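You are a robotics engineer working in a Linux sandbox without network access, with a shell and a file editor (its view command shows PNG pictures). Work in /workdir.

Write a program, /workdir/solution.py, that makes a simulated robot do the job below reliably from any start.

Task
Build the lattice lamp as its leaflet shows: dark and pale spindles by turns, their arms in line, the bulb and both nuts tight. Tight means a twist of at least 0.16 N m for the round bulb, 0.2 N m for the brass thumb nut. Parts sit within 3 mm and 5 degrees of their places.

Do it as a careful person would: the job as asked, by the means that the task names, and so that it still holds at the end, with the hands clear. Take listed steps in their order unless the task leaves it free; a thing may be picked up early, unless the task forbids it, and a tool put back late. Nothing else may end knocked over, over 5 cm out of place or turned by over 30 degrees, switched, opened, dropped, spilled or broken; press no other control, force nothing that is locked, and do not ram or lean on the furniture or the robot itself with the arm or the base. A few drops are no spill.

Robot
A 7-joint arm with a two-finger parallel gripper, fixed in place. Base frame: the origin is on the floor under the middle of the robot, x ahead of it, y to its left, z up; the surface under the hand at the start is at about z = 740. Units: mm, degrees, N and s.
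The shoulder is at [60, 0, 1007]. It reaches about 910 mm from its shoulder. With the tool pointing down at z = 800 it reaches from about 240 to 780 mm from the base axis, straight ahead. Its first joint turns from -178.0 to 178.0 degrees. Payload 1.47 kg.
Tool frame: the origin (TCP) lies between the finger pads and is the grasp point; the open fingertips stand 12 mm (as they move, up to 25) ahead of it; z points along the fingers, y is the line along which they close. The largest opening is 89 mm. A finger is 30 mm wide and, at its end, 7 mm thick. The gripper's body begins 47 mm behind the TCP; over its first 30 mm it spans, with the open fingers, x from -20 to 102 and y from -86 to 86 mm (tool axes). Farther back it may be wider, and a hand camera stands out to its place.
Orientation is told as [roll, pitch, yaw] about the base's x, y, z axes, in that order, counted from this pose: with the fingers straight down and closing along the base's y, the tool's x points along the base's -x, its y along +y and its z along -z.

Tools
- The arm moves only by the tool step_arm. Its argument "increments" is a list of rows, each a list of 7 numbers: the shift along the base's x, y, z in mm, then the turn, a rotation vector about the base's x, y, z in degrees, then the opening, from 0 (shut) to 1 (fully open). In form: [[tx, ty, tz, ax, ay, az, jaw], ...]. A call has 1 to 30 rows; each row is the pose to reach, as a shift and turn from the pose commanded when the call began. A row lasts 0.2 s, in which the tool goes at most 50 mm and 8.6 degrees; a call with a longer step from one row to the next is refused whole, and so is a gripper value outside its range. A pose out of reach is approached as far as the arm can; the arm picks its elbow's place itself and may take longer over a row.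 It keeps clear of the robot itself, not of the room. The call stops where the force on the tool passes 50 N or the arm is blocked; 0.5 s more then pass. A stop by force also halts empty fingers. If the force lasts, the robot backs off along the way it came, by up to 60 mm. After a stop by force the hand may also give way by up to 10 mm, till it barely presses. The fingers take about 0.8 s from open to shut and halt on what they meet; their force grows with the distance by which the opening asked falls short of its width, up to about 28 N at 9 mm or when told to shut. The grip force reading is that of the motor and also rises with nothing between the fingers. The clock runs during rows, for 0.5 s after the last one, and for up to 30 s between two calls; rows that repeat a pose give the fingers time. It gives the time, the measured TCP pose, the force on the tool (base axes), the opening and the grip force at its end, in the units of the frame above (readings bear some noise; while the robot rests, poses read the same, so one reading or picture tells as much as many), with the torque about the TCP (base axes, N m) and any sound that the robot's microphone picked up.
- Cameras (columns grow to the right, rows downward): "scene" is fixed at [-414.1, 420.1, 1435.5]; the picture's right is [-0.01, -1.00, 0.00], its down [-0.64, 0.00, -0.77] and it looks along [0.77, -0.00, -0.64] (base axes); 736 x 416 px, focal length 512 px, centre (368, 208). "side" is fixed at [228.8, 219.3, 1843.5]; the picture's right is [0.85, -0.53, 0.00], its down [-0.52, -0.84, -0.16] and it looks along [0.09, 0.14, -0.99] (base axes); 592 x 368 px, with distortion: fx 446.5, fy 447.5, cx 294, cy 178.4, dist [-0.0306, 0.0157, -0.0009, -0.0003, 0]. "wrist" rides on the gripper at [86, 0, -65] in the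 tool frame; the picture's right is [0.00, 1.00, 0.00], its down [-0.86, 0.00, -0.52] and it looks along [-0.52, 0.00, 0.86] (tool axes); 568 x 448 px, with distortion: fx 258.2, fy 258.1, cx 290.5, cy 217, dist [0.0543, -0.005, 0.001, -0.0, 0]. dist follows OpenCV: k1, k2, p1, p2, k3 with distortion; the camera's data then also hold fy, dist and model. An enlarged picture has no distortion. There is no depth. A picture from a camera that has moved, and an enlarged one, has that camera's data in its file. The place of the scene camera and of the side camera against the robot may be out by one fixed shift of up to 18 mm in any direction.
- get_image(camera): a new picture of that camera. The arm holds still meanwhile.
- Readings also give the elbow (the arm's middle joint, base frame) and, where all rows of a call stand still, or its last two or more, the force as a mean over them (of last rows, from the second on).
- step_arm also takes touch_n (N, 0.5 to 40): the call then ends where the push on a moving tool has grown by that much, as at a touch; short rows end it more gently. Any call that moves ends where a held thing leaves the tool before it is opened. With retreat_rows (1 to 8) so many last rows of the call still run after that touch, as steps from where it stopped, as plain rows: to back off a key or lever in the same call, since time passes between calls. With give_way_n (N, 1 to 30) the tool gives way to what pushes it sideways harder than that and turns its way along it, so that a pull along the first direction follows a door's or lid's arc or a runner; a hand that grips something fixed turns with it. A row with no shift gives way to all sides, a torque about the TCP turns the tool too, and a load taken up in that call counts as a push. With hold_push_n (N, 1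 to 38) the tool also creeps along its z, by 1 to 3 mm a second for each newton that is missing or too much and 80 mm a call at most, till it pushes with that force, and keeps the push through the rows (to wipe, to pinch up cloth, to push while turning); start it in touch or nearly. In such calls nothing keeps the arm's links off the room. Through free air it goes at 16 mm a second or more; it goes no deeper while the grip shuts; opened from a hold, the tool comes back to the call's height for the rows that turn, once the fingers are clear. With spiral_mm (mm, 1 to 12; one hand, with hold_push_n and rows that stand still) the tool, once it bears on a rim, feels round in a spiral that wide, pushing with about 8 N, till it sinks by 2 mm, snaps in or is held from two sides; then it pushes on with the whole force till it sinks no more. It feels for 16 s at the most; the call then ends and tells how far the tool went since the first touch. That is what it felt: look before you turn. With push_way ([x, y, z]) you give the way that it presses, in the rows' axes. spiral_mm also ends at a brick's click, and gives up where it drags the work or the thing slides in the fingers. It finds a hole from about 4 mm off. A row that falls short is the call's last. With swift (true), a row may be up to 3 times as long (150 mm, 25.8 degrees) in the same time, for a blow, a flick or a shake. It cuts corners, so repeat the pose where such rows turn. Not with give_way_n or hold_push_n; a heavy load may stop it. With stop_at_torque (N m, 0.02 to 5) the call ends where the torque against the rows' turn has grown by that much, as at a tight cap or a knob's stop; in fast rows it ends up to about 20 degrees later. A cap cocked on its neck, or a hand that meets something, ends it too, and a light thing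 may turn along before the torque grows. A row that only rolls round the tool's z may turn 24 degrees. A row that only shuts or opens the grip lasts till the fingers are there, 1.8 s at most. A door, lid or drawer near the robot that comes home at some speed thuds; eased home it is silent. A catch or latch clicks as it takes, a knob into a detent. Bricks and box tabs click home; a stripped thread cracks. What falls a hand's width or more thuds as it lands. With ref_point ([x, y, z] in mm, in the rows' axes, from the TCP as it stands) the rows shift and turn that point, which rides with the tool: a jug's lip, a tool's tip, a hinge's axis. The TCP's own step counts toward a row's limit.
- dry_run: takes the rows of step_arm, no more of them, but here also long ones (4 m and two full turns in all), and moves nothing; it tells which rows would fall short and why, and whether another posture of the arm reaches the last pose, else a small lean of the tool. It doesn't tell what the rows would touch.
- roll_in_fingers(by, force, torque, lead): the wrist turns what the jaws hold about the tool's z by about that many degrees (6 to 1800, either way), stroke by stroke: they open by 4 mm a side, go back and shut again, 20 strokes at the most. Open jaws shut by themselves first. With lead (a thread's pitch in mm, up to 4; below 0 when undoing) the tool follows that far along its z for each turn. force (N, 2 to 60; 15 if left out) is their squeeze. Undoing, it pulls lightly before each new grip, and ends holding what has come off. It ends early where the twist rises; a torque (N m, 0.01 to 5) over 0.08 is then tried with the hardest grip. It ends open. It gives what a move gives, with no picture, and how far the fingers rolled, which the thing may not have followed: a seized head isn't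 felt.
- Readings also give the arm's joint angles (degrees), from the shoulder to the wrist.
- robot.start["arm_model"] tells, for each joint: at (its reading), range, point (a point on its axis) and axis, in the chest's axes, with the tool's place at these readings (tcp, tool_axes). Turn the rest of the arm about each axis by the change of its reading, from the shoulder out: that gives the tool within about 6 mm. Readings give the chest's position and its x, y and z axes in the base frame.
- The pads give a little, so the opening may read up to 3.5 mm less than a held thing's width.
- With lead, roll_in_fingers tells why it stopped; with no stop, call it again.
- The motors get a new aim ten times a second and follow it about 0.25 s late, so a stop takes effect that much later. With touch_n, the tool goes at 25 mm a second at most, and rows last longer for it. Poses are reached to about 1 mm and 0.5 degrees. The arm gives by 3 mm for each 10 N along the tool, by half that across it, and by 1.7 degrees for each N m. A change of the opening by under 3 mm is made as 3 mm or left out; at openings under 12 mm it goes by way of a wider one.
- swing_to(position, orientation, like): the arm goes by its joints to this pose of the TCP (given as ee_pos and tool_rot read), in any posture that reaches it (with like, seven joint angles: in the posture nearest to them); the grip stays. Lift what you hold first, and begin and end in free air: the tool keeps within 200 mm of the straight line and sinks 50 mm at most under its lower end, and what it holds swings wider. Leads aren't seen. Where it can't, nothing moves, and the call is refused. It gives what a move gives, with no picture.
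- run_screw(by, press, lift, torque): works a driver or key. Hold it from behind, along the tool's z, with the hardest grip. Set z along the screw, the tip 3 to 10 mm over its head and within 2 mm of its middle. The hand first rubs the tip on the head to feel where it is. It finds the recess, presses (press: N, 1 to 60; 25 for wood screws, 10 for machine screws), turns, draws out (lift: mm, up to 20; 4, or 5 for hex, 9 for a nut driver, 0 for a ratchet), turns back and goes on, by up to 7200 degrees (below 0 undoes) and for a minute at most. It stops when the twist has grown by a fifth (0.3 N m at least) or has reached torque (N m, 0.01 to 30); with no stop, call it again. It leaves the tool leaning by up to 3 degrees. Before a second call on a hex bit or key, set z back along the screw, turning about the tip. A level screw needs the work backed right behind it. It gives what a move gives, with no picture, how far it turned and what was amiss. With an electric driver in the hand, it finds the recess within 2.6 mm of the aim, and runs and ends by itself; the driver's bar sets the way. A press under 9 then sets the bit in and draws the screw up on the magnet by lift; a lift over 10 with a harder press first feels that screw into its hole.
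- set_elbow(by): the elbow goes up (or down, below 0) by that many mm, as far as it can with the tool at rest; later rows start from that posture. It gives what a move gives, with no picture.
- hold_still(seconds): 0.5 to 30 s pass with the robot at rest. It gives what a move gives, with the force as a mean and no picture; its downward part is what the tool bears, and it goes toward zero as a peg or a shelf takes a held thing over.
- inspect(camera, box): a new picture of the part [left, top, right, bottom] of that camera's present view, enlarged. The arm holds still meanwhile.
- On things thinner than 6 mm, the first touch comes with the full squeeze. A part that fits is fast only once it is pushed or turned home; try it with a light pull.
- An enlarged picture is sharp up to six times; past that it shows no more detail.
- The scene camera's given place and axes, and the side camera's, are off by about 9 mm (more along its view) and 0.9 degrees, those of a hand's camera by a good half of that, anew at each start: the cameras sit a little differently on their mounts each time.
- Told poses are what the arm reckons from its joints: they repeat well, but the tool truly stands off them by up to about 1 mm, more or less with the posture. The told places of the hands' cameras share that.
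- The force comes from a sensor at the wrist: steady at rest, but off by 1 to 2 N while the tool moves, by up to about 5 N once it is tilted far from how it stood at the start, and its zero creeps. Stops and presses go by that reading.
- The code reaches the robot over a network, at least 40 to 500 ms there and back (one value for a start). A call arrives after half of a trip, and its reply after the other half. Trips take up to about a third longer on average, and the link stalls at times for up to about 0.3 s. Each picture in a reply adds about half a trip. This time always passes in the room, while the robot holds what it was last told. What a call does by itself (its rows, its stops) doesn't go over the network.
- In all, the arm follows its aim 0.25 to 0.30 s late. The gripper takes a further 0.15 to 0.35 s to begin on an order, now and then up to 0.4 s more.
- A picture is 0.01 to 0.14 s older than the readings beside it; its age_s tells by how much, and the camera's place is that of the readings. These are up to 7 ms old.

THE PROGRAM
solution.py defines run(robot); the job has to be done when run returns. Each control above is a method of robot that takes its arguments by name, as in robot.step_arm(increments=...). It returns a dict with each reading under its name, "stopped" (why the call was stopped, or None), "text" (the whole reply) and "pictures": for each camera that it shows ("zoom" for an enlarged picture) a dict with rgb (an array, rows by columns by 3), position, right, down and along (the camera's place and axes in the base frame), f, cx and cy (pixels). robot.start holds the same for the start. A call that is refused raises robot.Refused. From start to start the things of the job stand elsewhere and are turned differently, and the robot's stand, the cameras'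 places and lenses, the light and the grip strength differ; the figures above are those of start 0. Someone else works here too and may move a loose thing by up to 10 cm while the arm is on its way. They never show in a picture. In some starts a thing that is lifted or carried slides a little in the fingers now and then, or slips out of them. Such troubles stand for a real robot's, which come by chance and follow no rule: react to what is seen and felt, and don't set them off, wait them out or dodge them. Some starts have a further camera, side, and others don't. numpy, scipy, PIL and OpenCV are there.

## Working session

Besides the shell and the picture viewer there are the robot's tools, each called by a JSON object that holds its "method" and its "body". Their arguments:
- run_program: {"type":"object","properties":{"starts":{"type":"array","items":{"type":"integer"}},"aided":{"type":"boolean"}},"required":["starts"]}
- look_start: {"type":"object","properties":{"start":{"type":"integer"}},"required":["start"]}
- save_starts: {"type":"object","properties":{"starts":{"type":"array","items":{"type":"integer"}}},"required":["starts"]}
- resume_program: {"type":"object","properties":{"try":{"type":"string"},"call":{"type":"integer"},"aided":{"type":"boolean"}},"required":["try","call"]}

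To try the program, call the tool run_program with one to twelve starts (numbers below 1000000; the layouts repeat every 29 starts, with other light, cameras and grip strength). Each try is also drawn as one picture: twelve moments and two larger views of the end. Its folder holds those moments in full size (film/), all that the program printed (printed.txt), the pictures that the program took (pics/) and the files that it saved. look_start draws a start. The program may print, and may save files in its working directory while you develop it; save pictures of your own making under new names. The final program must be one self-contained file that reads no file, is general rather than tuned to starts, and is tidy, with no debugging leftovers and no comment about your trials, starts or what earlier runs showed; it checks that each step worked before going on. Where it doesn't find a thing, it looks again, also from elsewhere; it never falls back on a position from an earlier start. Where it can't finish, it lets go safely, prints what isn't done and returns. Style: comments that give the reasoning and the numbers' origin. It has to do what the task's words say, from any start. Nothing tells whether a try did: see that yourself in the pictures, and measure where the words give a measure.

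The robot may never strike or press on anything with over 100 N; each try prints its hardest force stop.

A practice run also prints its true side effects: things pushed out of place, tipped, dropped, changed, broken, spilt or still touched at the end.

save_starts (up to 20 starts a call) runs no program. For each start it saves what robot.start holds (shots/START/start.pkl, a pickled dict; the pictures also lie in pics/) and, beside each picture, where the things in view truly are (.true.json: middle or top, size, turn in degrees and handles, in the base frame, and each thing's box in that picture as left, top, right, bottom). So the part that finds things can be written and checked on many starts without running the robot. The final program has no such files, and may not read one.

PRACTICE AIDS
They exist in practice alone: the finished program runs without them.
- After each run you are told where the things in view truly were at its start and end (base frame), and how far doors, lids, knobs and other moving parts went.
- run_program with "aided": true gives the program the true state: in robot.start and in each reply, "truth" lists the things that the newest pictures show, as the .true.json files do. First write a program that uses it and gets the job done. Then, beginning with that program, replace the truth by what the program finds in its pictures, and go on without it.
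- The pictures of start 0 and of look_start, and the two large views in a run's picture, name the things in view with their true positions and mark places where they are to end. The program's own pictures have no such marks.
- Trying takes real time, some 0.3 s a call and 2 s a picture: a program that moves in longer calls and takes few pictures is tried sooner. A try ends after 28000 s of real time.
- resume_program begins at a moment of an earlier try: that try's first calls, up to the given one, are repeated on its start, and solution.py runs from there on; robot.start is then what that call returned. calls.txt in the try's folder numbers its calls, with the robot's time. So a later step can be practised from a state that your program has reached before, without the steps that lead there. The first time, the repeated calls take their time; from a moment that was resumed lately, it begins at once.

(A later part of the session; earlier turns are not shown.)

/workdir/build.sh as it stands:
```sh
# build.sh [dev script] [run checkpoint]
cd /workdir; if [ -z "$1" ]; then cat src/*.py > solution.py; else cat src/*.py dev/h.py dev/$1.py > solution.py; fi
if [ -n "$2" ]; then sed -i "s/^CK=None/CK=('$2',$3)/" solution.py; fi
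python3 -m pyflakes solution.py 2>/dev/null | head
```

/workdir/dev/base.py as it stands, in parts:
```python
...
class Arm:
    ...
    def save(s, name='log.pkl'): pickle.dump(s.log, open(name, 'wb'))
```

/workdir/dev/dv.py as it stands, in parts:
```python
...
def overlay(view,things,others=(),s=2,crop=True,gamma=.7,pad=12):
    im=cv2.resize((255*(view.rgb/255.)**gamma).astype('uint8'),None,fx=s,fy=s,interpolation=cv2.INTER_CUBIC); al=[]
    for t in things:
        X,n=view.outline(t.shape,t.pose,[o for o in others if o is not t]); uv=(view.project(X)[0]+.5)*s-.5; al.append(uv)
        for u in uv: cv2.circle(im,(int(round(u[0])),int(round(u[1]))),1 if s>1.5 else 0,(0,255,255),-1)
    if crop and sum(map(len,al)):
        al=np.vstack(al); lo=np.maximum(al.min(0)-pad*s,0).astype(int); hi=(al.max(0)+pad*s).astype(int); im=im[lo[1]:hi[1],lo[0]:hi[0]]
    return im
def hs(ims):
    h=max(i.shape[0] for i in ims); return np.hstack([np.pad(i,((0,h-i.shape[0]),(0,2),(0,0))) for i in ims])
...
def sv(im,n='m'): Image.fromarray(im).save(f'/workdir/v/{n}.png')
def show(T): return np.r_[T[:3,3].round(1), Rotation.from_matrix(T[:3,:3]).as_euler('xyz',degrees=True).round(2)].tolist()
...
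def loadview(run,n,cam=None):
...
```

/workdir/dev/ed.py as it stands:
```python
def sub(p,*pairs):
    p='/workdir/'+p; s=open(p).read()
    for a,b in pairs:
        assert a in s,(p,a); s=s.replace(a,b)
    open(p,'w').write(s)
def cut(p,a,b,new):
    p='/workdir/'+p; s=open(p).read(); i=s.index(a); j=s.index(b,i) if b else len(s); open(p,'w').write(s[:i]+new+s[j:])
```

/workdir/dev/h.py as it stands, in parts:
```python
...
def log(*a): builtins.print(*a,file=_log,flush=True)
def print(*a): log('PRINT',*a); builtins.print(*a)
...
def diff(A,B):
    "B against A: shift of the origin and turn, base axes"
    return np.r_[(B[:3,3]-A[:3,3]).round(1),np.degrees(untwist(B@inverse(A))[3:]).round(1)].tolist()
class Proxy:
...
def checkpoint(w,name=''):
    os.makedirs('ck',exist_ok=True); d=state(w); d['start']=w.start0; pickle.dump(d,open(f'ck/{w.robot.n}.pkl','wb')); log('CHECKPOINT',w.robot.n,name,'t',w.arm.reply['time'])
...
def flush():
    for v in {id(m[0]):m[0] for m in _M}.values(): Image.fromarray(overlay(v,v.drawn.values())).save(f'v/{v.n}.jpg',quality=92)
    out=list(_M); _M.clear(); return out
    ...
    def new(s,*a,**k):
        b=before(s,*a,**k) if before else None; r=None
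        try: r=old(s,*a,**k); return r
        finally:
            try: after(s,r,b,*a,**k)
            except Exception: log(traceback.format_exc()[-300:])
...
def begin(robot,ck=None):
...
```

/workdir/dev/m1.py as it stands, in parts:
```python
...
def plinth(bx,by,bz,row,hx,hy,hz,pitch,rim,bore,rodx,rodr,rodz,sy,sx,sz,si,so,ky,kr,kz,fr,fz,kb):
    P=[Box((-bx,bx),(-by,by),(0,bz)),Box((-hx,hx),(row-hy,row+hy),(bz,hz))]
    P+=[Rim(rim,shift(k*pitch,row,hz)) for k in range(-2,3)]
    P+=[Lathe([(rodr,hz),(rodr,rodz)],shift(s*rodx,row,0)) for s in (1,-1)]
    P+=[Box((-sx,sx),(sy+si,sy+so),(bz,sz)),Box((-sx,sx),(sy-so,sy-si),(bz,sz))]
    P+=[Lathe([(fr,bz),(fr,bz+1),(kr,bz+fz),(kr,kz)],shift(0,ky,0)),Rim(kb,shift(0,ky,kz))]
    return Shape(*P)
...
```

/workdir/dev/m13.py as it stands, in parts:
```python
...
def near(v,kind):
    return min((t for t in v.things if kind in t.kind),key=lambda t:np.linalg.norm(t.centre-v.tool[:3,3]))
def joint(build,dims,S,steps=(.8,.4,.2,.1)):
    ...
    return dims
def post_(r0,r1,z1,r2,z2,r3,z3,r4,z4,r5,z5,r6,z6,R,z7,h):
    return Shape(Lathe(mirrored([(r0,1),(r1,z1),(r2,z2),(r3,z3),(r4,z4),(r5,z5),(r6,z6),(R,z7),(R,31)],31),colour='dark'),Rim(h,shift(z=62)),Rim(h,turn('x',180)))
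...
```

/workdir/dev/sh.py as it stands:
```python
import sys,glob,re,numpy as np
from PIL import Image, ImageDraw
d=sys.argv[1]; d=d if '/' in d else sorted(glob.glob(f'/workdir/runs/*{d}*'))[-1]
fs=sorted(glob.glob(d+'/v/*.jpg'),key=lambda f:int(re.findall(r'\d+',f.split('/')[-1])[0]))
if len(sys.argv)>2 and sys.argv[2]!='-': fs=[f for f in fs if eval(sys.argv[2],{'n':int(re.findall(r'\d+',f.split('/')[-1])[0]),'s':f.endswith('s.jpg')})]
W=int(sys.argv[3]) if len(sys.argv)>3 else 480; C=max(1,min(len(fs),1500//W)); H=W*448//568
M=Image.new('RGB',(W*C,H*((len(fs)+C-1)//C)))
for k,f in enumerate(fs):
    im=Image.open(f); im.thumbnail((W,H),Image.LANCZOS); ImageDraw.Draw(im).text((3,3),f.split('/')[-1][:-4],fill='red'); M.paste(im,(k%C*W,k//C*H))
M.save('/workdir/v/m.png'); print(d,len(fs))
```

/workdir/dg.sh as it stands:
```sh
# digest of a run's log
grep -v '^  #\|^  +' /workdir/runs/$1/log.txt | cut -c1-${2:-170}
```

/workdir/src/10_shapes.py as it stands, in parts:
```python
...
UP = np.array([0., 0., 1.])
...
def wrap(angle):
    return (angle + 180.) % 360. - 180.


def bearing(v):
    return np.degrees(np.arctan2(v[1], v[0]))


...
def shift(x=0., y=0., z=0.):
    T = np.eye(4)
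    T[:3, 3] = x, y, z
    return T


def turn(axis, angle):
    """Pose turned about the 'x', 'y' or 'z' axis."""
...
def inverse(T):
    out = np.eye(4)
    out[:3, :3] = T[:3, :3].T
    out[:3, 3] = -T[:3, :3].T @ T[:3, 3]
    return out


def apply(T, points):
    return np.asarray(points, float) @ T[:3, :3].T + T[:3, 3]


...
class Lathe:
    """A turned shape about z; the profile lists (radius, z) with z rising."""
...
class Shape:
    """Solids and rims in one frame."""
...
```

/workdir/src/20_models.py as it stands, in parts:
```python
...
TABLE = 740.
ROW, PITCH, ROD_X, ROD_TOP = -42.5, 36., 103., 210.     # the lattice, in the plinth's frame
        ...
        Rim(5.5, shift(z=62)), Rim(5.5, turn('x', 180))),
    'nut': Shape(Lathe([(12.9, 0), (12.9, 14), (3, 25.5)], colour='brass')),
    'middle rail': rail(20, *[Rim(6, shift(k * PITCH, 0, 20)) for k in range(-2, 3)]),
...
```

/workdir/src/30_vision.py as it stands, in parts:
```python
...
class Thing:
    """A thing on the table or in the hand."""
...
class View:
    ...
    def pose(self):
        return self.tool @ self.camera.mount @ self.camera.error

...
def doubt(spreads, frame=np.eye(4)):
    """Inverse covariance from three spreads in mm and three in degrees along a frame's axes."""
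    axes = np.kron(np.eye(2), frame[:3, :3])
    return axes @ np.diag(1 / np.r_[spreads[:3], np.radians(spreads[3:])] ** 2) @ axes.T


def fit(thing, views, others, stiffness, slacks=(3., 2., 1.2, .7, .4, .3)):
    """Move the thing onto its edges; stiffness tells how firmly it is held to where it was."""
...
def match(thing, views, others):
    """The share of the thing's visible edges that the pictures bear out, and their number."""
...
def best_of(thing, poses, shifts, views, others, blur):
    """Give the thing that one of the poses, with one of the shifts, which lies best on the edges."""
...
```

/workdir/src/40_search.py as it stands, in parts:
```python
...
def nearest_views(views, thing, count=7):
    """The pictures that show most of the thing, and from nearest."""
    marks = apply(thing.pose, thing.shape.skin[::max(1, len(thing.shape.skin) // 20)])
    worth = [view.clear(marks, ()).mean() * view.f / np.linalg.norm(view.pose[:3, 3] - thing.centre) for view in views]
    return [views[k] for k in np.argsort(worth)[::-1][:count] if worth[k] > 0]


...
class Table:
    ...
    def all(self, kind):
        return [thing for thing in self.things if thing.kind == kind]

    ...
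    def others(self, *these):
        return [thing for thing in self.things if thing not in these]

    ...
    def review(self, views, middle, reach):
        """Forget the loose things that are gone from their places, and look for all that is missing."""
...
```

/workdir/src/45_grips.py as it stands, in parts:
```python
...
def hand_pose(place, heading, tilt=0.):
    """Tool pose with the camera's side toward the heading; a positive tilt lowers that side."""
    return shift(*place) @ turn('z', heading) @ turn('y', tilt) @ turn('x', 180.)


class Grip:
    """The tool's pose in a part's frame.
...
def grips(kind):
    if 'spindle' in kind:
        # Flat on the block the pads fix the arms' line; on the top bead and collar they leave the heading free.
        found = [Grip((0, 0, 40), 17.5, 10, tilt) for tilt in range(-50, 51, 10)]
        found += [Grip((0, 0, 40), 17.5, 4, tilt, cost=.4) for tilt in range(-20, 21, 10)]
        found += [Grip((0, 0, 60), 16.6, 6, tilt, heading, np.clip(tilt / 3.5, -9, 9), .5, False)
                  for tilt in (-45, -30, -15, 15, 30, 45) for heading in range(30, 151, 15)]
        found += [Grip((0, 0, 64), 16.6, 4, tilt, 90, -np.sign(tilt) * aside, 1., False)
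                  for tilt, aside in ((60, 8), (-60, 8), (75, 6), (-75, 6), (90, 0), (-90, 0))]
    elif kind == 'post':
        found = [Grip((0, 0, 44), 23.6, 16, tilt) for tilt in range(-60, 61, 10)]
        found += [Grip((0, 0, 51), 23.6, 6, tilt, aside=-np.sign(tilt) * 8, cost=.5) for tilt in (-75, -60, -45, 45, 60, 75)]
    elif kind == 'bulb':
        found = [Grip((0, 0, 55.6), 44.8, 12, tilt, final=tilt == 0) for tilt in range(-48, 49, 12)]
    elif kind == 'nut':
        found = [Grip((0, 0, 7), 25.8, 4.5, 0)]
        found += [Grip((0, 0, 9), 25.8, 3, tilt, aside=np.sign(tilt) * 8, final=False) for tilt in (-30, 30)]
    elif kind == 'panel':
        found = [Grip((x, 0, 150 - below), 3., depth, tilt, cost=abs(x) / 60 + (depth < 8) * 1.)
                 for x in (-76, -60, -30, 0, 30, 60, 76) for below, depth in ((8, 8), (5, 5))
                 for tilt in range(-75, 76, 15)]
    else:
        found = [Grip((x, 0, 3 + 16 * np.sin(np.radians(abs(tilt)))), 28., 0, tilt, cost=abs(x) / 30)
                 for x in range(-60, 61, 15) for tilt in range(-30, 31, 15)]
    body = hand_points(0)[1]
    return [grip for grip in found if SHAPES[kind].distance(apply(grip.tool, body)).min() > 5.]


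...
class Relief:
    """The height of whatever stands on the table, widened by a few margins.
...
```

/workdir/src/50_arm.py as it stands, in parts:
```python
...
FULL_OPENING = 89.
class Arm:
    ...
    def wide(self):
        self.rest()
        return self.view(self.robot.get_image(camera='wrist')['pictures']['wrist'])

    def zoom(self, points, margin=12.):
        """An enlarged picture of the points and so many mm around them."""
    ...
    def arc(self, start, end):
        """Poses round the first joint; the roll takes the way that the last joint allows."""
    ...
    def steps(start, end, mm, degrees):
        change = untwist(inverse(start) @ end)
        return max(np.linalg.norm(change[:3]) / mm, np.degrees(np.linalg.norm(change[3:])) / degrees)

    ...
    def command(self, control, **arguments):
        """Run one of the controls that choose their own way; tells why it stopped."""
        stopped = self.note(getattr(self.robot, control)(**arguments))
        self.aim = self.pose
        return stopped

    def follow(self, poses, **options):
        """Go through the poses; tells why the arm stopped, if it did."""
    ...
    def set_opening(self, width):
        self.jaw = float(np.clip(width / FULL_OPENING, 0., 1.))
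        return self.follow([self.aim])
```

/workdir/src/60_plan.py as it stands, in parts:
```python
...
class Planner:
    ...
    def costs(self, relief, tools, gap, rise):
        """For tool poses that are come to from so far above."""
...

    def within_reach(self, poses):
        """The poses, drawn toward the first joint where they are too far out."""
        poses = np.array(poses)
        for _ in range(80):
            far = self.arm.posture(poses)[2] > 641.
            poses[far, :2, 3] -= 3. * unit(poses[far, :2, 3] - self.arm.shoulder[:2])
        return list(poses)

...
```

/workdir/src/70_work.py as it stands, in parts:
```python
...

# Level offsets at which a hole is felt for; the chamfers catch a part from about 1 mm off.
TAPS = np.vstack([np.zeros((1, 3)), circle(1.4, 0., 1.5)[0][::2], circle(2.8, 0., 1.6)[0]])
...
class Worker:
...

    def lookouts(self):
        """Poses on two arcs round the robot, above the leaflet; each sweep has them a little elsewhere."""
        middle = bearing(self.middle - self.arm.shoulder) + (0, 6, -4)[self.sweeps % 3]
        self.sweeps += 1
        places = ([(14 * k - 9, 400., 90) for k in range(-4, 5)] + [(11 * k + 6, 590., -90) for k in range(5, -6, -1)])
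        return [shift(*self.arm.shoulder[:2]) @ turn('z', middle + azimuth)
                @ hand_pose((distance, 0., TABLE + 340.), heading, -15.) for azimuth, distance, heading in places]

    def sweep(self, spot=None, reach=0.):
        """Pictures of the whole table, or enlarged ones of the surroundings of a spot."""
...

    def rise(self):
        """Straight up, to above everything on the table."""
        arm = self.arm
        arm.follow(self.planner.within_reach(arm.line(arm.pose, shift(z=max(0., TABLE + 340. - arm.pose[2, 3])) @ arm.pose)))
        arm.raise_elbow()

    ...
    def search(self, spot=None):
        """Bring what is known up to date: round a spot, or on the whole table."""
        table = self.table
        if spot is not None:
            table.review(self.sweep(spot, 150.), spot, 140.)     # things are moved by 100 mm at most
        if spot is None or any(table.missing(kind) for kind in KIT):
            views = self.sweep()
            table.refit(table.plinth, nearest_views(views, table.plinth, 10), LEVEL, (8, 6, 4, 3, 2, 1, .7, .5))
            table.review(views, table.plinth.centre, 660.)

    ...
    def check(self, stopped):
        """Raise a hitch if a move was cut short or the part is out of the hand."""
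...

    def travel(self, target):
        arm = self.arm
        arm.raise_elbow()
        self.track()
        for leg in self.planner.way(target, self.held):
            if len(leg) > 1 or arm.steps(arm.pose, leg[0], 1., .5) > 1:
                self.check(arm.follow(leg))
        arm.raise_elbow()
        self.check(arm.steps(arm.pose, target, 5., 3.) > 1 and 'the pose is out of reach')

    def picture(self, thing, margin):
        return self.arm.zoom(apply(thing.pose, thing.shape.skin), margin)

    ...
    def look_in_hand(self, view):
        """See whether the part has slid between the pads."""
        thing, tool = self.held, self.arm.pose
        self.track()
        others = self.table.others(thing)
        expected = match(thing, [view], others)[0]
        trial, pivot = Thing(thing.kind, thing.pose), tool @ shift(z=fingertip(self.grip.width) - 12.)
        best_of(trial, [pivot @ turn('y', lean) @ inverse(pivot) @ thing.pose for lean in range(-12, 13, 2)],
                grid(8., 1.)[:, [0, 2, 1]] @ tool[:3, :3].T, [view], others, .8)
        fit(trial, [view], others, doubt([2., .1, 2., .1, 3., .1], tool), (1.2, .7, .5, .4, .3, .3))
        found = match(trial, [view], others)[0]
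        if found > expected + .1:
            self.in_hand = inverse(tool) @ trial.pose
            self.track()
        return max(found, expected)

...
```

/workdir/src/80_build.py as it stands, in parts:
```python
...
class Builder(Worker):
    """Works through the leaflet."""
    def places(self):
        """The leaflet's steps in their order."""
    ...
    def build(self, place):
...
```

```bash
cd /workdir; R=$(ls runs | tail -1); echo $R; bash dg.sh $R 150 | grep -v '^look\|^take' | awk '!(/^plan/ && p==$2$3$4){print} /^plan/{p=$2$3$4}'
```

```text
016_start0
CHECKPOINT 255 BUILD lower spindle 3 t 511.9
plan lower spindle 3 cost 2.8 tilt -10 final True take [394.4, 636.8, 800.6, -180.0, -10.0, 17.3] put [409.4, 365.8, 832.7, 180.0, -10.0, -49.3] 0.3s
in hand 274 0.81/443 0.83/475 [-0.1, 0.1, -0.1, -0.1, 0.1, 0.0]  TRUE [-0.5, 0.5, 0.2] tilt 0 vs 0.0 yaw 0.3
refit plinth 0.79/194 [0.1, 0.2, -0.1, 0.0, -0.0, 0.0]
lowered [0.4, 0.1, 0.6] calls 4
verify 283 dark spindle 0.86/463 [0.0, -0.2, 0.6, 0.2, 0.1, -0.6] TRUE [0.0, 1.1, 0.5] tilt 0 vs 0.2 yaw 0.8
CHECKPOINT 283 BUILD lower spindle 4 t 554.2
plan lower spindle 4 cost 2.1 tilt 0 final True take [575.1, 216.1, 805.8, -180.0, -0.0, -46.0] put [435.4, 336.0, 826.9, -180.0, 0.0, 130.8] 0.2s
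in hand 304 0.81/456 0.82/453 [-0.1, 0.0, 0.1, -0.1, -0.0, 0.0]  TRUE [0.1, -0.0, 1.4] tilt 0 vs 0.4 yaw -0.4
refit plinth 0.82/175 [0.2, -0.4, -0.2, -0.0, 0.0, -0.1]
lowered [-0.5, 0.4, 0.1] calls 4
verify 313 pale spindle 0.89/339 [-0.5, 0.2, 1.4, -0.7, -0.6, 0.2] TRUE [0.5, -0.2, -0.2] tilt 0 vs 1.0 yaw 0.1
CHECKPOINT 313 BUILD middle rail t 603.2
plan middle rail cost 1.7 tilt -15 final True take [108.5, 529.0, 770.9, 180.0, -15.0, -44.4] put [406.4, 369.4, 873.8, -180.0, -15.0, 130.7] 0.0s
in hand 334 0.82/258 0.83/258 [0.2, -0.2, -0.0, 0.1, 0.1, 0.0]  TRUE [-0.2, 0.1, 0.7] tilt 0 vs 0.1 yaw 0.0
refit plinth 0.84/146 [-0.4, 0.3, 0.0, -0.0, 0.0, 0.0]
lowered [0.4, -0.0, 1.2] calls 6
verify 345 middle rail 0.63/373 [0.8, -0.0, 0.7, 0.1, -0.0, 0.1] TRUE [-0.4, 0.9, 0.6] tilt 0 vs 0.0 yaw 0.2
CHECKPOINT 345 BUILD upper left post t 656.0
plan upper left post cost 1.5 tilt 30 final True take [221.2, 791.4, 791.7, 180.0, 30.0, -75.0] put [347.4, 437.9, 914.5, 180.0, 30.0, -49.3] 0.1s
in hand 363 0.86/422 0.85/419 [0.1, 0.1, -0.5, -1.7, -0.9, 0.0]  TRUE [-0.0, -0.4, 1.1] tilt 1 vs 0.1
refit plinth 0.89/29 [-0.2, 0.9, 0.1, -0.0, 0.0, -0.1]
lowered [0.6, -0.4, 0.2] calls 5
verify 373 post 0.91/677 [0.9, -0.7, 0.7, 0.1, 0.1, 0.0] TRUE [-0.3, 0.4, 0.4] tilt 0 vs 0.2
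CHECKPOINT 373 BUILD upper right post t 700.4
plan upper right post cost 5.1 tilt 75 final True take [120.0, 677.4, 770.6, 180.0, -15.3, 56.2] put [491.8, 270.6, 911.1, 179.8, 75.0, -49.5] 0.1s
in hand 397 0.82/390 0.87/392 [-0.3, 0.1, -0.1, -0.1, 0.0, -0.0]  TRUE [0.7, 0.2, -0.1] tilt 1 vs 0.4
refit plinth 0.69/29 [-0.3, -0.4, -0.1, 0.0, -0.0, 0.0]
lowered [0.9, -0.3, 0.8] calls 5
verify 407 post 0.90/534 [0.6, -0.5, 0.6, -0.2, -0.0, 0.0] TRUE [0.2, -0.3, 0.6] tilt 0 vs 0.2
CHECKPOINT 407 BUILD upper spindle 1 t 755.1
plan upper spindle 1 cost 0.7 tilt 0 final True take [710.5, 80.7, 811.7, -180.0, 0.0, -43.8] put [364.2, 418.3, 914.8, 180.0, -0.0, -49.3] 0.2s
in hand 427 0.84/463 0.85/494 [0.1, -0.1, 0.1, -0.0, 0.1, -0.0]  TRUE [-0.3, 0.1, 1.2] tilt 0 vs 0.2 yaw 0.4
refit middle rail 0.81/76 [0.3, -0.2, -0.0, -0.0, -0.0, -0.0]
lowered [0.3, 0.1, 0.0] calls 4
verify 436 pale spindle 0.88/501 [0.5, -0.3, 1.3, 0.4, 0.3, -0.4] TRUE [-0.3, 1.5, -0.1] tilt 0 vs 0.5 yaw 0.7
CHECKPOINT 436 BUILD upper spindle 5 t 799.3
plan upper spindle 5 cost 0.6 tilt 0 final True take [591.9, 100.5, 800.9, -180.0, 0.0, -40.1] put [458.4, 308.9, 914.8, 180.0, -0.0, -49.3] 0.2s
in hand 457 0.73/359 0.77/393 [-0.2, 0.3, 0.2, 0.3, 0.4, -0.0]  TRUE [0.4, 0.3, 1.0] tilt 0 vs 0.3 yaw -0.3
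refit middle rail 0.51/26 [0.2, 0.2, 0.0, 0.0, 0.0, -0.0]
lowered [0.4, 0.1, 0.0] calls 4
verify 466 pale spindle 0.86/228 [0.4, -0.6, 1.2, 0.3, 0.4, -0.1] TRUE [-0.3, 0.8, 0.0] tilt 0 vs 0.5 yaw -0.5
CHECKPOINT 466 BUILD upper spindle 2 t 843.8
plan upper spindle 2 cost 0.7 tilt -20 final True take [361.9, 707.3, 794.0, 180.0, -20.0, 82.7] put [384.9, 394.9, 907.9, 180.0, -20.0, -49.3] 0.1s
in hand 485 0.79/385 0.80/385 [0.1, -0.1, 0.0, -0.1, -0.1, -0.0]  TRUE [0.2, 0.2, 0.3] tilt 0 vs 0.1 yaw 0.2
refit middle rail 0.77/79 [0.4, -0.4, -0.0, 0.0, 0.0, 0.1]
lowered [-0.2, 0.4, 0.5] calls 4
verify 494 dark spindle 0.89/420 [-0.0, 0.4, 0.7, -0.1, 0.0, 0.1] TRUE [0.4, -0.1, 0.5] tilt 0 vs 0.1 yaw 0.2
CHECKPOINT 494 BUILD upper spindle 3 t 888.6
plan upper spindle 3 cost 5.4 tilt 15 final False take [664.9, 205.7, 819.4, 180.0, 15.0, -109.3] put [608.6, 183.3, 830.3, 180.0, 15.0, 90.0] 0.1s
in hand 516 0.80/505 0.80/503 [0.2, 0.3, -0.3, -0.2, -0.0, 0.0]  TRUE [0.2, 0.1, 1.0] tilt 0 vs 0.2 yaw 0.0
refit rack 0.72/158 [0.7, -1.2, -0.3, -0.0, -0.0, -0.1]
lowered [0.4, -0.1, -0.5] calls 4
in hand 540 0.82/466 0.83/468 [0.1, -0.1, -0.1, -0.0, -0.1, 0.0]  TRUE [0.1, 0.4, 1.2] tilt 0 vs 0.1 yaw 0.4
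refit middle rail 0.58/65 [0.0, 0.7, 0.0, -0.0, 0.0, -0.0]
lowered [0.4, -0.1, 0.4] calls 4
verify 549 pale spindle 0.86/507 [0.5, -0.5, 1.2, 0.3, 0.2, -0.0] TRUE [-0.8, 0.7, -0.0] tilt 0 vs 0.3 yaw 0.3
CHECKPOINT 549 BUILD upper spindle 4 t 973.0
plan upper spindle 4 cost 2.5 tilt -30 final True take [314.2, 762.7, 792.9, -180.0, -30.0, 71.0] put [430.7, 342.3, 906.8, 180.0, -30.0, -49.3] 0.0s
in hand 568 0.81/344 0.81/345 [0.1, -0.1, 0.8, 0.1, 0.1, -0.0]  TRUE [-0.4, 0.4, 0.3] tilt 0 vs 0.0 yaw 0.2
refit middle rail 0.80/41 [-0.2, -0.2, -0.0, -0.0, -0.0, 0.1]
lowered [0.2, -0.1, 0.4] calls 4
verify 577 dark spindle 0.85/403 [0.5, -0.0, 0.7, 0.2, 0.0, -0.2] TRUE [-0.9, 0.7, 0.5] tilt 0 vs 0.2 yaw 0.4
CHECKPOINT 577 BUILD top rail t 1019.7
plan top rail cost 1.0 tilt -15 final True take [343.8, 275.3, 771.1, 180.0, -15.0, -56.5] put [407.0, 368.6, 955.9, 180.0, -15.0, -49.3] 0.1s
in hand 595 0.78/459 0.80/458 [-0.1, 0.1, -0.5, 0.1, 0.1, -0.0]  
refit plinth 0.86/139 [0.2, -0.8, 0.0, -0.0, -0.0, -0.0]
lowered [0.1, 0.2, 0.4] calls 6
verify 606 top rail 0.82/619 [0.2, -0.1, 0.3, -0.1, 0.2, -0.1] 
CHECKPOINT 606 BUILD left nut t 1060.9
plan left nut cost 1.1 tilt 0 final True take [501.9, 109.5, 767.3, -180.0, 0.0, -45.0] put [344.3, 441.1, 974.2, 180.0, -0.0, -49.3] 0.0s
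in hand 624 0.73/175 0.86/178 [-2.7, 3.2, -3.7, -0.7, -0.6, 0.0] ACCEPTED 
refit plinth 0.90/7 [0.3, 0.1, 0.0, -0.0, 0.0, -0.0]
lowered [0.1, 0.3, -1.7] calls 3
    TEXT fingers rolled: 50.0 | strokes: 1 | stopped: the grip shut on nothing
verify 633 nut 0.22/198 [0.7, 1.3, -0.5, -0.1, 0.6, -0.0] 
CHECKPOINT 633 BUILD right nut t 1117.6
plan right nut cost 1.3 tilt 0 final True take [436.6, 107.2, 767.3, 180.0, 0.0, 75.0] put [478.8, 285.0, 974.2, -180.0, 0.0, 85.7] 0.0s
in hand 650 0.73/162 0.86/163 [-1.3, -3.7, -3.4, 0.6, -0.2, 0.0] ACCEPTED 
refit plinth 0.77/6 [0.1, -0.0, 0.0, -0.0, 0.0, 0.0]
lowered [0.3, -0.2, -1.5] calls 3
    TEXT heard: thud | fingers rolled: 190.0 | strokes: 2 | stopped: the grip shut on nothing
verify 659 nut 0.28/252 [0.5, 1.0, -0.0, 0.4, -0.7, -0.0] 
CHECKPOINT 659 BUILD panel t 1175.5
plan panel cost 3.4 tilt 0 final True take [661.0, 314.3, 914.6, 179.7, -0.2, 130.8] put [389.7, 444.3, 927.1, -177.0, 0.0, 130.7] 0.1s
plan panel cost 3.3 tilt 0 final True take [666.9, 311.4, 908.4, 179.9, 1.2, 130.9] put [389.7, 444.3, 927.1, -177.0, 0.0, 130.7] 0.0s
in hand 677 0.69/161 0.85/183 [-8.9, 10.5, 1.6, 2.0, 1.7, -0.1] ACCEPTED 
refit plinth 0.71/340 [0.6, -0.9, 0.0, -0.0, -0.0, 0.0]
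lowered [-0.2, 1.5, 5.0] calls 3
FAIL Hitch('one end of the part is caught') ['run:1732', 'build:1592', 'put:1466', 'lower:1503', 'enter:1490']
CHECKPOINT 680 fail t 1210.4
```

```bash
cd /workdir; sed -n '/BUILD left nut/,/BUILD right nut/p' runs/016_start0/log.txt | cut -c1-150; sed -n '/BUILD panel/,$p' runs/016_start0/log.txt | cut -c1-150; python3 dev/sh.py 016_start0 "n>=606 and n not in (650,659)" 375
```

```text
CHECKPOINT 606 BUILD left nut t 1060.9
plan left nut cost 1.1 tilt 0 final True take [501.9, 109.5, 767.3, -180.0, 0.0, -45.0] put [344.3, 441.1, 974.2, 180.0, -0.0, -49.3] 0.0s
  #607 1x[0,0,0,0,0,0,0.4] -> [406.8,367.7,1003.9] F[0.5,-0.3,0.4] T[0.09,0.09,0.02] w37.6  
  #608 7x[94.8,-258.3,0.2,11,10.1,4.3,0.4] -> [502.1,109.1,1003.9] F[0.4,-0.6,0.7] T[0.13,0.04,0.02] w37.6  
  #609 6x[0,0,-176.6,0,-0,0,0.4] -> [501.5,109.6,826.6] F[0.4,-0.2,0.6] T[0.08,0.04,0.03] w37.6  
look 611 nut 0.89/247 [0.0, -0.3, -0.6, 0.0, 0.0, -0.0] 
plan left nut cost 1.1 tilt 0 final True take [501.9, 109.2, 766.8, -180.0, 0.0, -45.0] put [344.3, 441.1, 974.2, 180.0, -0.0, -49.3] 0.0s
  #612 1x[0.2,-0.4,-10.6,0.1,-0,0,0.4] -> [501.7,109,816.5] F[0,-0.3,0.8] T[0.09,0,0.04] w37.6  
  #613 11x[0,0,-50,0,0,0,0.4]{'touch_n': 6.0} -> [502,109.4,766.2] F[0.4,-0.3,0.7] T[0.08,0.05,0.04] w37.6 j[33,19,-19,132,12,30,50] 
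  #616 1x[0,0,0,0,0,0,0] -> [502.2,109.4,766.5] F[0.4,-0.3,0.7] T[0.08,0.05,0.04] w25.9  
  #618 4x[0,0,20,0,0,0,0] -> [502.3,109.2,787] F[0.3,-0.2,-0.1] T[0.08,0.04,0.04] w25.9  
  #619 3x[0,0,30,0,0,0,0] -> [501.9,109.1,817] F[0.4,-0.3,-0.1] T[0.09,0.05,0.03] w25.9  
take 615 0.82/326 [-0.3, 0.3, -0.7, 0.1, 0.1, 0.0]  w 25.9
  #620 6x[-0.2,-0.2,192.1,0,-0,-0,0] -> [501.2,108.5,1008.3] F[0.5,-0.1,-0.2] T[0.05,0.08,0.03] w25.9  
  #621 10x[-157.4,331.7,0,-0.3,0.2,-4.2,0] -> [344.8,440.9,1009.1] F[0.3,0,0] T[0.06,0.02,0.03] w25.9 j[55,10,3,98,-1,72,107] 
  #622 1x[0,0,-20,0,0,-0,0] -> [344.6,440.4,989.6] F[0.1,-0.2,0] T[0.08,0,0.03] w25.9  
in hand 624 0.73/175 0.86/178 [-2.7, 3.2, -3.7, -0.7, -0.6, 0.0] ACCEPTED 
refit plinth 0.90/7 [0.3, 0.1, 0.0, -0.0, 0.0, -0.0]
  #625 1x[3.3,-3.2,0,0.7,0.6,-0.1,0] -> [347.6,437.8,988.9] F[0.3,-0.1,0] T[0.05,0.04,0.03] w25.9  
  #626 2x[0,0,-6.4,0,0,0,0]{'touch_n': 8.0} -> [348.1,437.6,982.5] F[0.3,-0.3,-0.1] T[0.08,0.04,0.04] w25.9  
  #627 4x[0,0,-6,0,0,0,0]{'touch_n': 9.0} -> [348,437.7,976.6] F[0.3,-0.1,0.5] T[0.07,0.02,0.03] w25.9  
lowered [0.1, 0.3, -1.7] calls 3
  #628 roll_in_fingers{'by': 360,'force': 15,'torque': 0.28,'lead': 2.0} -> [347.4,438,974.2] F[0.4,-0.2,0.8] T[0.08,0.06,0.04] w0.0  the grip shut on
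    TEXT fingers rolled: 50.0 | strokes: 1 | stopped: the grip shut on nothing
  #629 1x[0,0,0,0,0,0,0.4] -> [347.4,438,974.1] F[0.4,-0.1,0.5] T[0.07,0.05,0.04] w36.0  
  #630 4x[0,0,15,0,0,0,0.4] -> [347.2,437.7,989.4] F[0.4,-0.2,0.5] T[0.08,0.04,0.04] w36.0  
  #631 3x[0,0,35,0,0,0,0.4] -> [347.1,437.9,1024.2] F[0.5,-0.2,0.5] T[0.08,0.06,0.04] w36.0  
verify 633 nut 0.22/198 [0.7, 1.3, -0.5, -0.1, 0.6, -0.0] 
CHECKPOINT 633 BUILD right nut t 1117.6
CHECKPOINT 659 BUILD panel t 1175.5
plan panel cost 3.4 tilt 0 final True take [661.0, 314.3, 914.6, 179.7, -0.2, 130.8] put [389.7, 444.3, 927.1, -177.0, 0.0, 130.7] 0.1s
  #660 1x[0,0,0,0,0,0,0.1] -> [480.5,288,1024.7] F[0.4,-0.1,0.5] T[0.06,0.05,0.03] w10.8  
  #661 10x[180.3,26.2,-50.1,0.8,-0.1,70.1,0.1] -> [661.5,314.1,974.3] F[0.6,-0.1,0.8] T[0.07,0.06,0.04] w10.8 j[21,50,15,43,-11,88,-99] 
look 663 panel 0.71/249 [8.3, -6.2, -4.2, -1.2, -0.9, 0.1] 
plan panel cost 3.3 tilt 0 final True take [666.9, 311.4, 908.4, 179.9, 1.2, 130.9] put [389.7, 444.3, 927.1, -177.0, 0.0, 130.7] 0.0s
  #664 1x[5.7,-2.9,-16.2,-1.2,-0.9,0.1,0.1] -> [667.4,310.8,959] F[0.3,-0.1,0.8] T[0.07,0.03,0.04] w10.8  
  #665 10x[0,0,-50,0,0,0,0.1]{'touch_n': 6.0} -> [666.9,311.3,908.2] F[0.5,-0.1,0.7] T[0.06,0.07,0.04] w10.8 j[20,49,15,56,-12,76,-98] 
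  #668 1x[0,0,0,0,0,0,0] -> [666.4,311.1,908.2] F[0.1,-1,0.8] T[0.04,0.14,0] w2.9  
  #670 5x[0,0,20,0,0,0,0] -> [666.7,311.6,928.1] F[0.4,-0.2,0.1] T[0.1,0.07,0.04] w2.9  
  #671 2x[0,0,30,0,0,0,0] -> [666.2,311.3,958.4] F[0.6,0,0.1] T[0.09,0.11,0.04] w2.9  
take 667 0.69/215 [1.9, -2.1, -1.6, -0.7, -0.6, -0.0]  w 2.9
  #672 3x[-35.1,-17.9,100.1,-0.2,-0,-0,0] -> [631.7,293.4,1057.4] F[0.4,-0.1,0.3] T[0.1,0.06,0.04] w2.9  
  #673 8x[-242.1,151.3,0,-0.3,3.9,-0.2,0] -> [390.3,445.2,1058.3] F[0.2,0,0.4] T[0.07,0.02,0.04] w2.9  
  #674 4x[0,0,-107.6,0,-0,-0,0] -> [389.9,445.1,951] F[0.5,-0.1,0.2] T[0.08,0.07,0.04] w2.9  
  #675 set_elbow{'by': 200} -> [389,444.9,950.9] F[0.4,-0.2,0.4] T[0.1,0.06,0.03] w2.9  
in hand 677 0.69/161 0.85/183 [-8.9, 10.5, 1.6, 2.0, 1.7, -0.1] ACCEPTED 
refit plinth 0.71/340 [0.6, -0.9, 0.0, -0.0, -0.0, 0.0]
  #678 1x[5.2,-6.2,-0.1,-1.8,-1.7,0.1,0] -> [394.9,438.9,951] F[0.2,-0.2,-0.2] T[0.11,0.03,0.04] w2.9  
  #679 3x[0,0,-14.7,0,0,0,0]{'touch_n': 6.0} -> [394.7,439,936.4] F[0.3,0,0.2] T[0.08,0.05,0.03] w2.9  
  #680 6x[0,0,-8.5,0,0,0,0]{'touch_n': 14.0} -> [394,440.2,930.1] F[-0.5,0.9,4.1] T[-0.2,-0.18,0.03] w2.9  
lowered [-0.2, 1.5, 5.0] calls 3
FAIL Hitch('one end of the part is caught') ['run:1732', 'build:1592', 'put:1466', 'lower:1503', 'enter:1490']
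CHECKPOINT 680 fail t 1210.4
/workdir/runs/016_start0 12
```

View /workdir/v/m.png

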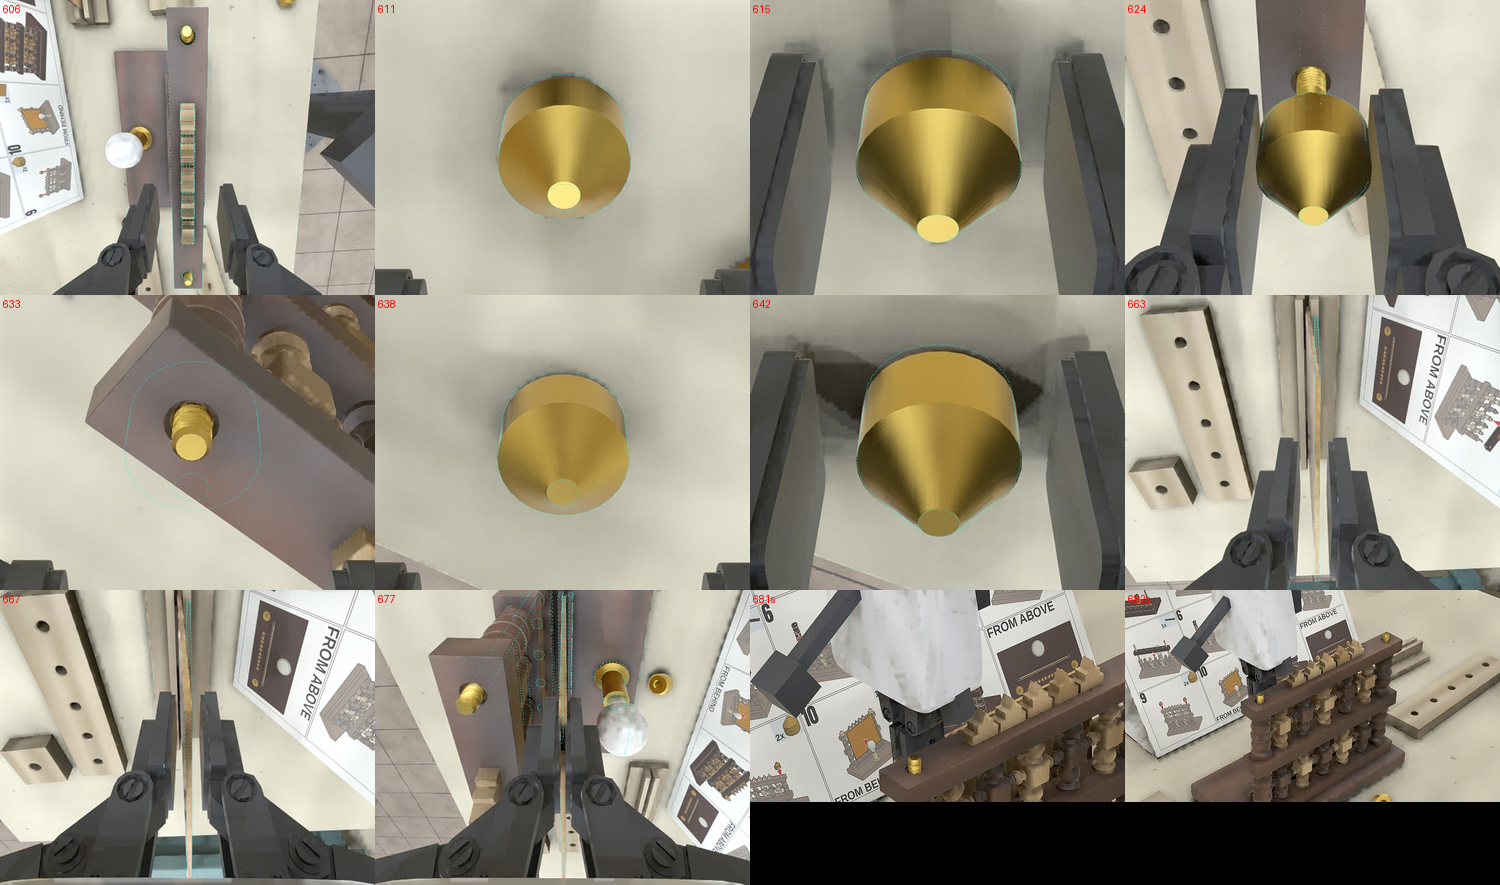

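```bash
cd /workdir/dev && python3 - <<'E'
s=open('m13.py').read(); open('jt.py','w').write(s[:s.index('def post_')])
E
cat > m17.py <<'E'
from jt import *
def nut_(r0,z0,R,z1,r2,z2): return Shape(Lathe([(r0,0),(R,z0),(R,z1),(r2,z2)],colour='brass'))
S=[]
for a,b,c in ((611,615,624),(638,642,650)):
    va,vb,vc=(loadview('016_start0',n) for n in (a,b,c)); t=near(vb,'nut'); t.pose[2,3]=739.4
    o=[x for x in vb.things if x is not t]
    fit(t,[va,vb],o,doubt([2,2,.01,.01,.01,.01])); print(show(t.pose))
    S+=[(Thing('nut',t.pose),v,o,doubt([.3,.3,.01,.01,.01,.01])) for v in (va,vb)]
    S.append((Thing('nut',vc.held.pose@shift(z=.5)),vc,[x for x in vc.things if x is not vc.held],doubt([.2,.2,.2,.01,.01,.01])))
d=joint(nut_,dict(r0=12.,z0=1.,R=12.9,z1=14.,r2=3.,z2=25.5),S)
print([(round(match(t,[v],o)[0],2)) for t,v,o,st in S]); sv(hs([overlay(v,[t],o,s=1) for t,v,o,st in S]))
E
python3 m17.py
cat > m18.py <<'E'
from jt import *
V=[loadview('015_start0',n) for n in range(4,63,3) if glob.glob(f'/workdir/runs/015_start0/v/{n}.pkl')]+[loadview('015_start0',n) for n in range(32,63,3) if glob.glob(f'/workdir/runs/015_start0/v/{n}.pkl')]
ref=loadview('015_start0',74); 
for v in V: v.camera=ref.camera
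p=[t for t in ref.things if t.kind=='panel'][0]; st=[t for t in ref.things if t.kind=='stand'][0]; print(show(p.pose)); o=[t for t in ref.things if t is not p]
N=nearest_views(V,p,4)
sv(hs([overlay(v,[p,st],ref.things,s=3,pad=3) for v in N[:3]]),'n')
E
python3 m18.py; python3 -c "
from PIL import Image
a,b=Image.open('/workdir/v/m.png'),Image.open('/workdir/v/n.png'); b.thumbnail((1600,600)); a.thumbnail((1600,400)); m=Image.new('RGB',(max(a.width,b.width),a.height+b.height)); m.paste(a); m.paste(b,(0,a.height)); m.save('/workdir/v/m.png')"
```

```text
[502.1, 109.1, 739.4, 0.04, 0.02, -0.01]
[436.5, 107.1, 739.4, -0.04, 0.0, 0.01]
0.8 0.946 {'r0': 11.6, 'z0': 1.4, 'R': 12.9, 'z1': 13.6, 'r2': 3.0, 'z2': 24.7}
0.4 0.901 {'r0': 11.6, 'z0': 1.4, 'R': 12.9, 'z1': 13.6, 'r2': 3.0, 'z2': 24.7}
0.2 0.86 {'r0': 11.6, 'z0': 1.5, 'R': 13.0, 'z1': 13.6, 'r2': 3.0, 'z2': 24.7}
0.1 0.862 {'r0': 11.6, 'z0': 1.5, 'R': 13.0, 'z1': 13.6, 'r2': 2.95, 'z2': 24.65}
[np.float64(0.98), np.float64(0.94), np.float64(0.92), np.float64(0.98), np.float64(0.93), np.float64(0.9)]
[710.9, 257.8, 755.8, -0.28, -0.24, 130.83]Traceback (most recent call last):
  File "/workdir/dev/m18.py", line 7, in <module>
    sv(hs([overlay(v,[p,st],ref.things,s=3,pad=3) for v in N[:3]]),'n')
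       ~~^^^^^^^^^^^^^^^^^^^^^^^^^^^^^^^^^^^^^^^^^^^^^^^^^^^^^^^^^
  File "/workdir/dev/dv.py", line 24, in hs
    h=max(i.shape[0] for i in ims); return np.hstack([np.pad(i,((0,h-i.shape[0]),(0,2),(0,0))) for i in ims])
ValueError: max() iterable argument is empty
Traceback (most recent call last):
  File "<string>", line 3, in <module>
    a,b=Image.open('/workdir/v/m.png'),Image.open('/workdir/v/n.png'); b.thumbnail((1600,600)); a.thumbnail((1600,400)); m=Image.new('RGB',(max(a.width,b.width),a.height+b.height)); m.paste(a); m.paste(b,(0,a.height)); m.save('/workdir/v/m.png')
                                       ~~~~~~~~~~^^^^^^^^^^^^^^^^^^^^
FileNotFoundError: [Errno 2] No such file or directory: '/workdir/v/n.png'
```

View /workdir/v/m.png

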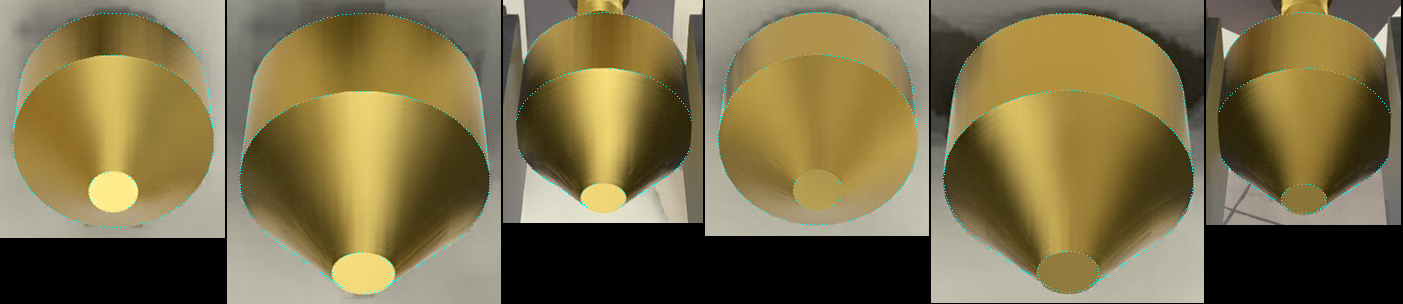

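```bash
cd /workdir/dev && ls ../runs/015_start0/v | sort -n | head -30 | tr '\n' ' '; sed -i 's/^V=.*/V=[loadview("015_start0",n) for n in range(1,64) if glob.glob(f"\/workdir\/runs\/015_start0\/v\/{n}.pkl")]/; s/,.n.)$/)/' m18.py; python3 m18.py
```

```text
5.pkl 8.pkl 11.pkl 14.pkl 17.pkl 20.pkl 23.pkl 26.pkl 29.pkl 33.pkl 36.pkl 39.pkl 42.pkl 45.pkl 48.pkl 51.pkl 54.pkl 57.pkl 60.pkl 63.pkl 66.pkl 69.pkl 74.jpg 74.pkl 78.jpg 78.pkl 87.jpg 87.pkl 99.jpg 99.pkl [710.9, 257.8, 755.8, -0.28, -0.24, 130.83]
```

View /workdir/v/m.png

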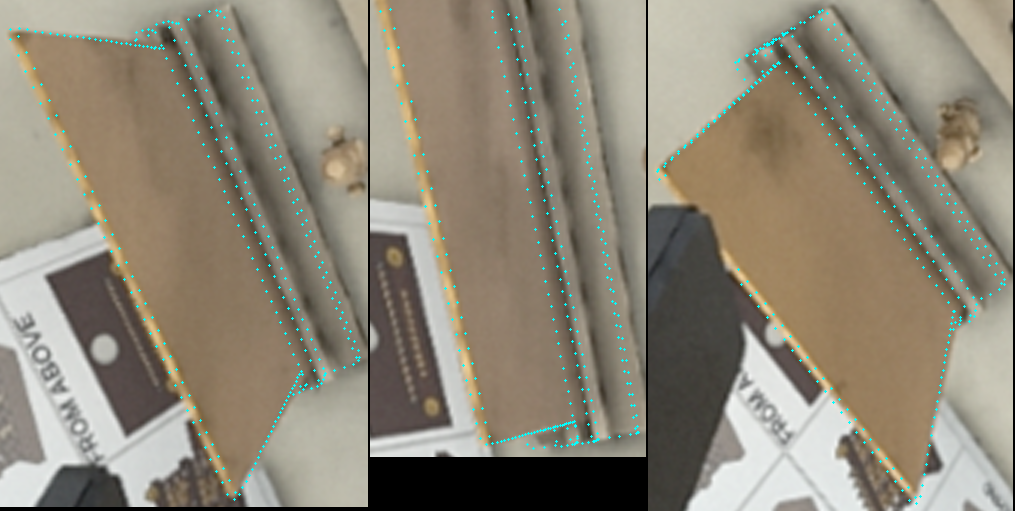

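```bash
cd /workdir/dev && python3 - <<'E'
from ed import *
sub('src/20_models.py',("Lathe([(12.9, 0), (12.9, 14), (3, 25.5)]","Lathe([(11.6, 0), (13, 1.5), (13, 13.6), (3, 24.7)]"))
sub('src/45_grips.py',("Grip((0, 0, 7), 25.8, 4.5, 0)","Grip((0, 0, 7), 26., 4.5, 0)"),("Grip((0, 0, 9), 25.8, 3,","Grip((0, 0, 9), 26., 3,"))
sub('src/60_plan.py',("    def within_reach(",'''    def vantages(self, spot, distance, count):
        """Tool poses from which the camera looks down at a spot on a slant, from sides far apart."""
        sides = np.arange(0., 360., 15.)
        eyes = [shift(*spot) @ turn('z', side) @ turn('y', slant) @ shift(z=distance) @ turn('x', 180.) @ turn('z', roll)
                for side in sides for slant in (45., 35.) for roll in range(0, 360, 30)]
        tools = np.array(eyes) @ inverse(self.arm.camera.mount)
        cost = self.costs(Relief(self.table.things), tools, FULL_OPENING, 0.) + 2 * (1 + tools[:, 2, 2])
        cost, tools = cost.reshape(len(sides), -1), tools.reshape(len(sides), -1, 4, 4)
        chosen, least = [], cost.min(axis=1)
        while len(chosen) < count and np.isfinite(least.min()):
            chosen.append(least.argmin())
            apart = np.abs(wrap(sides - sides[chosen[-1]]))
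            least = least + np.where(apart < 20, np.inf, 60. / np.maximum(apart, 1.))
        outward = bearing(spot - self.arm.shoulder)
        return [tools[k, cost[k].argmin()] for k in sorted(chosen, key=lambda k: (sides[k] - outward) % 360)]

    def within_reach('''))
cut('src/70_work.py',"    def lookouts(","    def rise(",'''    def sweep(self):
        """Pictures of the whole table from two arcs round the robot, each time from a little elsewhere."""
        arm, views = self.arm, []
        middle = bearing(self.middle - arm.shoulder) + (0, 6, -4)[self.sweeps % 3]
        self.sweeps += 1
        self.rise()
        arm.set_opening(FULL_OPENING)
        for azimuth, distance, heading in ([(14 * k - 9, 400., 90) for k in range(-4, 5)]
                                           + [(11 * k + 6, 590., -90) for k in range(5, -6, -1)]):
            lookout = hand_pose((distance, 0., LOOKOUT), heading, -15.)
            arm.follow(arm.arc(arm.pose, shift(*arm.shoulder[:2]) @ turn('z', middle + azimuth) @ lookout))
            views.append(arm.wide())
        return views

    def study(self, spot, reach, count):
        """Enlarged pictures of a spot's surroundings from several sides."""
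        views = []
        self.arm.set_opening(FULL_OPENING)
        for pose in self.planner.vantages(spot, 330., count):
            self.travel(pose, loosely=True)
            views.append(self.arm.zoom([spot], reach))
        return views

''')
sub('src/70_work.py',("TABLE + 340. - arm.pose[2, 3]","LOOKOUT - arm.pose[2, 3]"),
("# Level offsets at","LOOKOUT = TABLE + 340.      # clears the leaflet, the tallest thing\n# Level offsets at"),
("table.review(self.sweep(spot, 150.), spot, 140.)","table.review(self.study(spot, 160., 5), spot, 140.)"),
("def travel(self, target):","def travel(self, target, loosely=False):"),
("""                self.check(arm.follow(leg))
""","""                self.check(arm.follow(leg))
"""),
("self.check(arm.steps(arm.pose, target, 5., 3.) > 1 and 'the pose is out of reach')","self.check('the pose is out of reach' if arm.steps(arm.pose, target, 5., 3.) > 1 and not loosely else None)"))
sub('src/70_work.py',("        if found > expected + .1:\n","        if found > expected + .12:\n"))
E
cat > x7.py <<'E'
CK=None
def tighten(w,lead,torque):
    t=w.held; g=w.table.plinth.pose@shift(np.sign(apply(inverse(w.table.plinth.pose),t.pose[:3,3])[0])*ROD_X,ROW,0)
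    c=Thing('nut',shift(z=t.pose[2,3]-g[2,3])@g); log('nut at',c.pose[2,3]-g[2,3])
    for k in range(10):
        st=w.arm.command('roll_in_fingers',by=360,force=15,torque=torque,lead=lead)
        v=w.picture(c,12.); best_of(c,[c.pose],np.arange(-6,2,.5)[:,None]*UP,[v],w.table.others(t),.6); fit(c,[v],w.table.others(t),doubt([.3,.3,3,.1,.1,.1])); log('NUT',v.n,match(c,[v],w.table.others(t)),diff(g,c.pose)); flush()
        if st: break
Builder.tighten=tighten
def run(robot):
    w=begin(robot,CK)
    try:
        done=[t.place.name for t in w.table.things if t.place]
        for p in w.places():
            if p.name not in done and p.kind=='nut': w.build(p)
        checkpoint(w,'nuts'); t=w.table.all('panel')[0]
        V=w.study(t.centre,130,4); log([v.n for v in V])
        checkpoint(w,'studied')
    except Exception as e:
        log('FAIL',repr(e),[f'{f.name}:{f.lineno}' for f in traceback.extract_tb(e.__traceback__) if f.name!='new']); checkpoint(w,'fail')
        side(w,w.arm.pose[:3,3],70)
    side(w,w.table.plinth.centre,140)
E
cd ..; bash build.sh x7 016_start0 606
```

```text
(no output)
```

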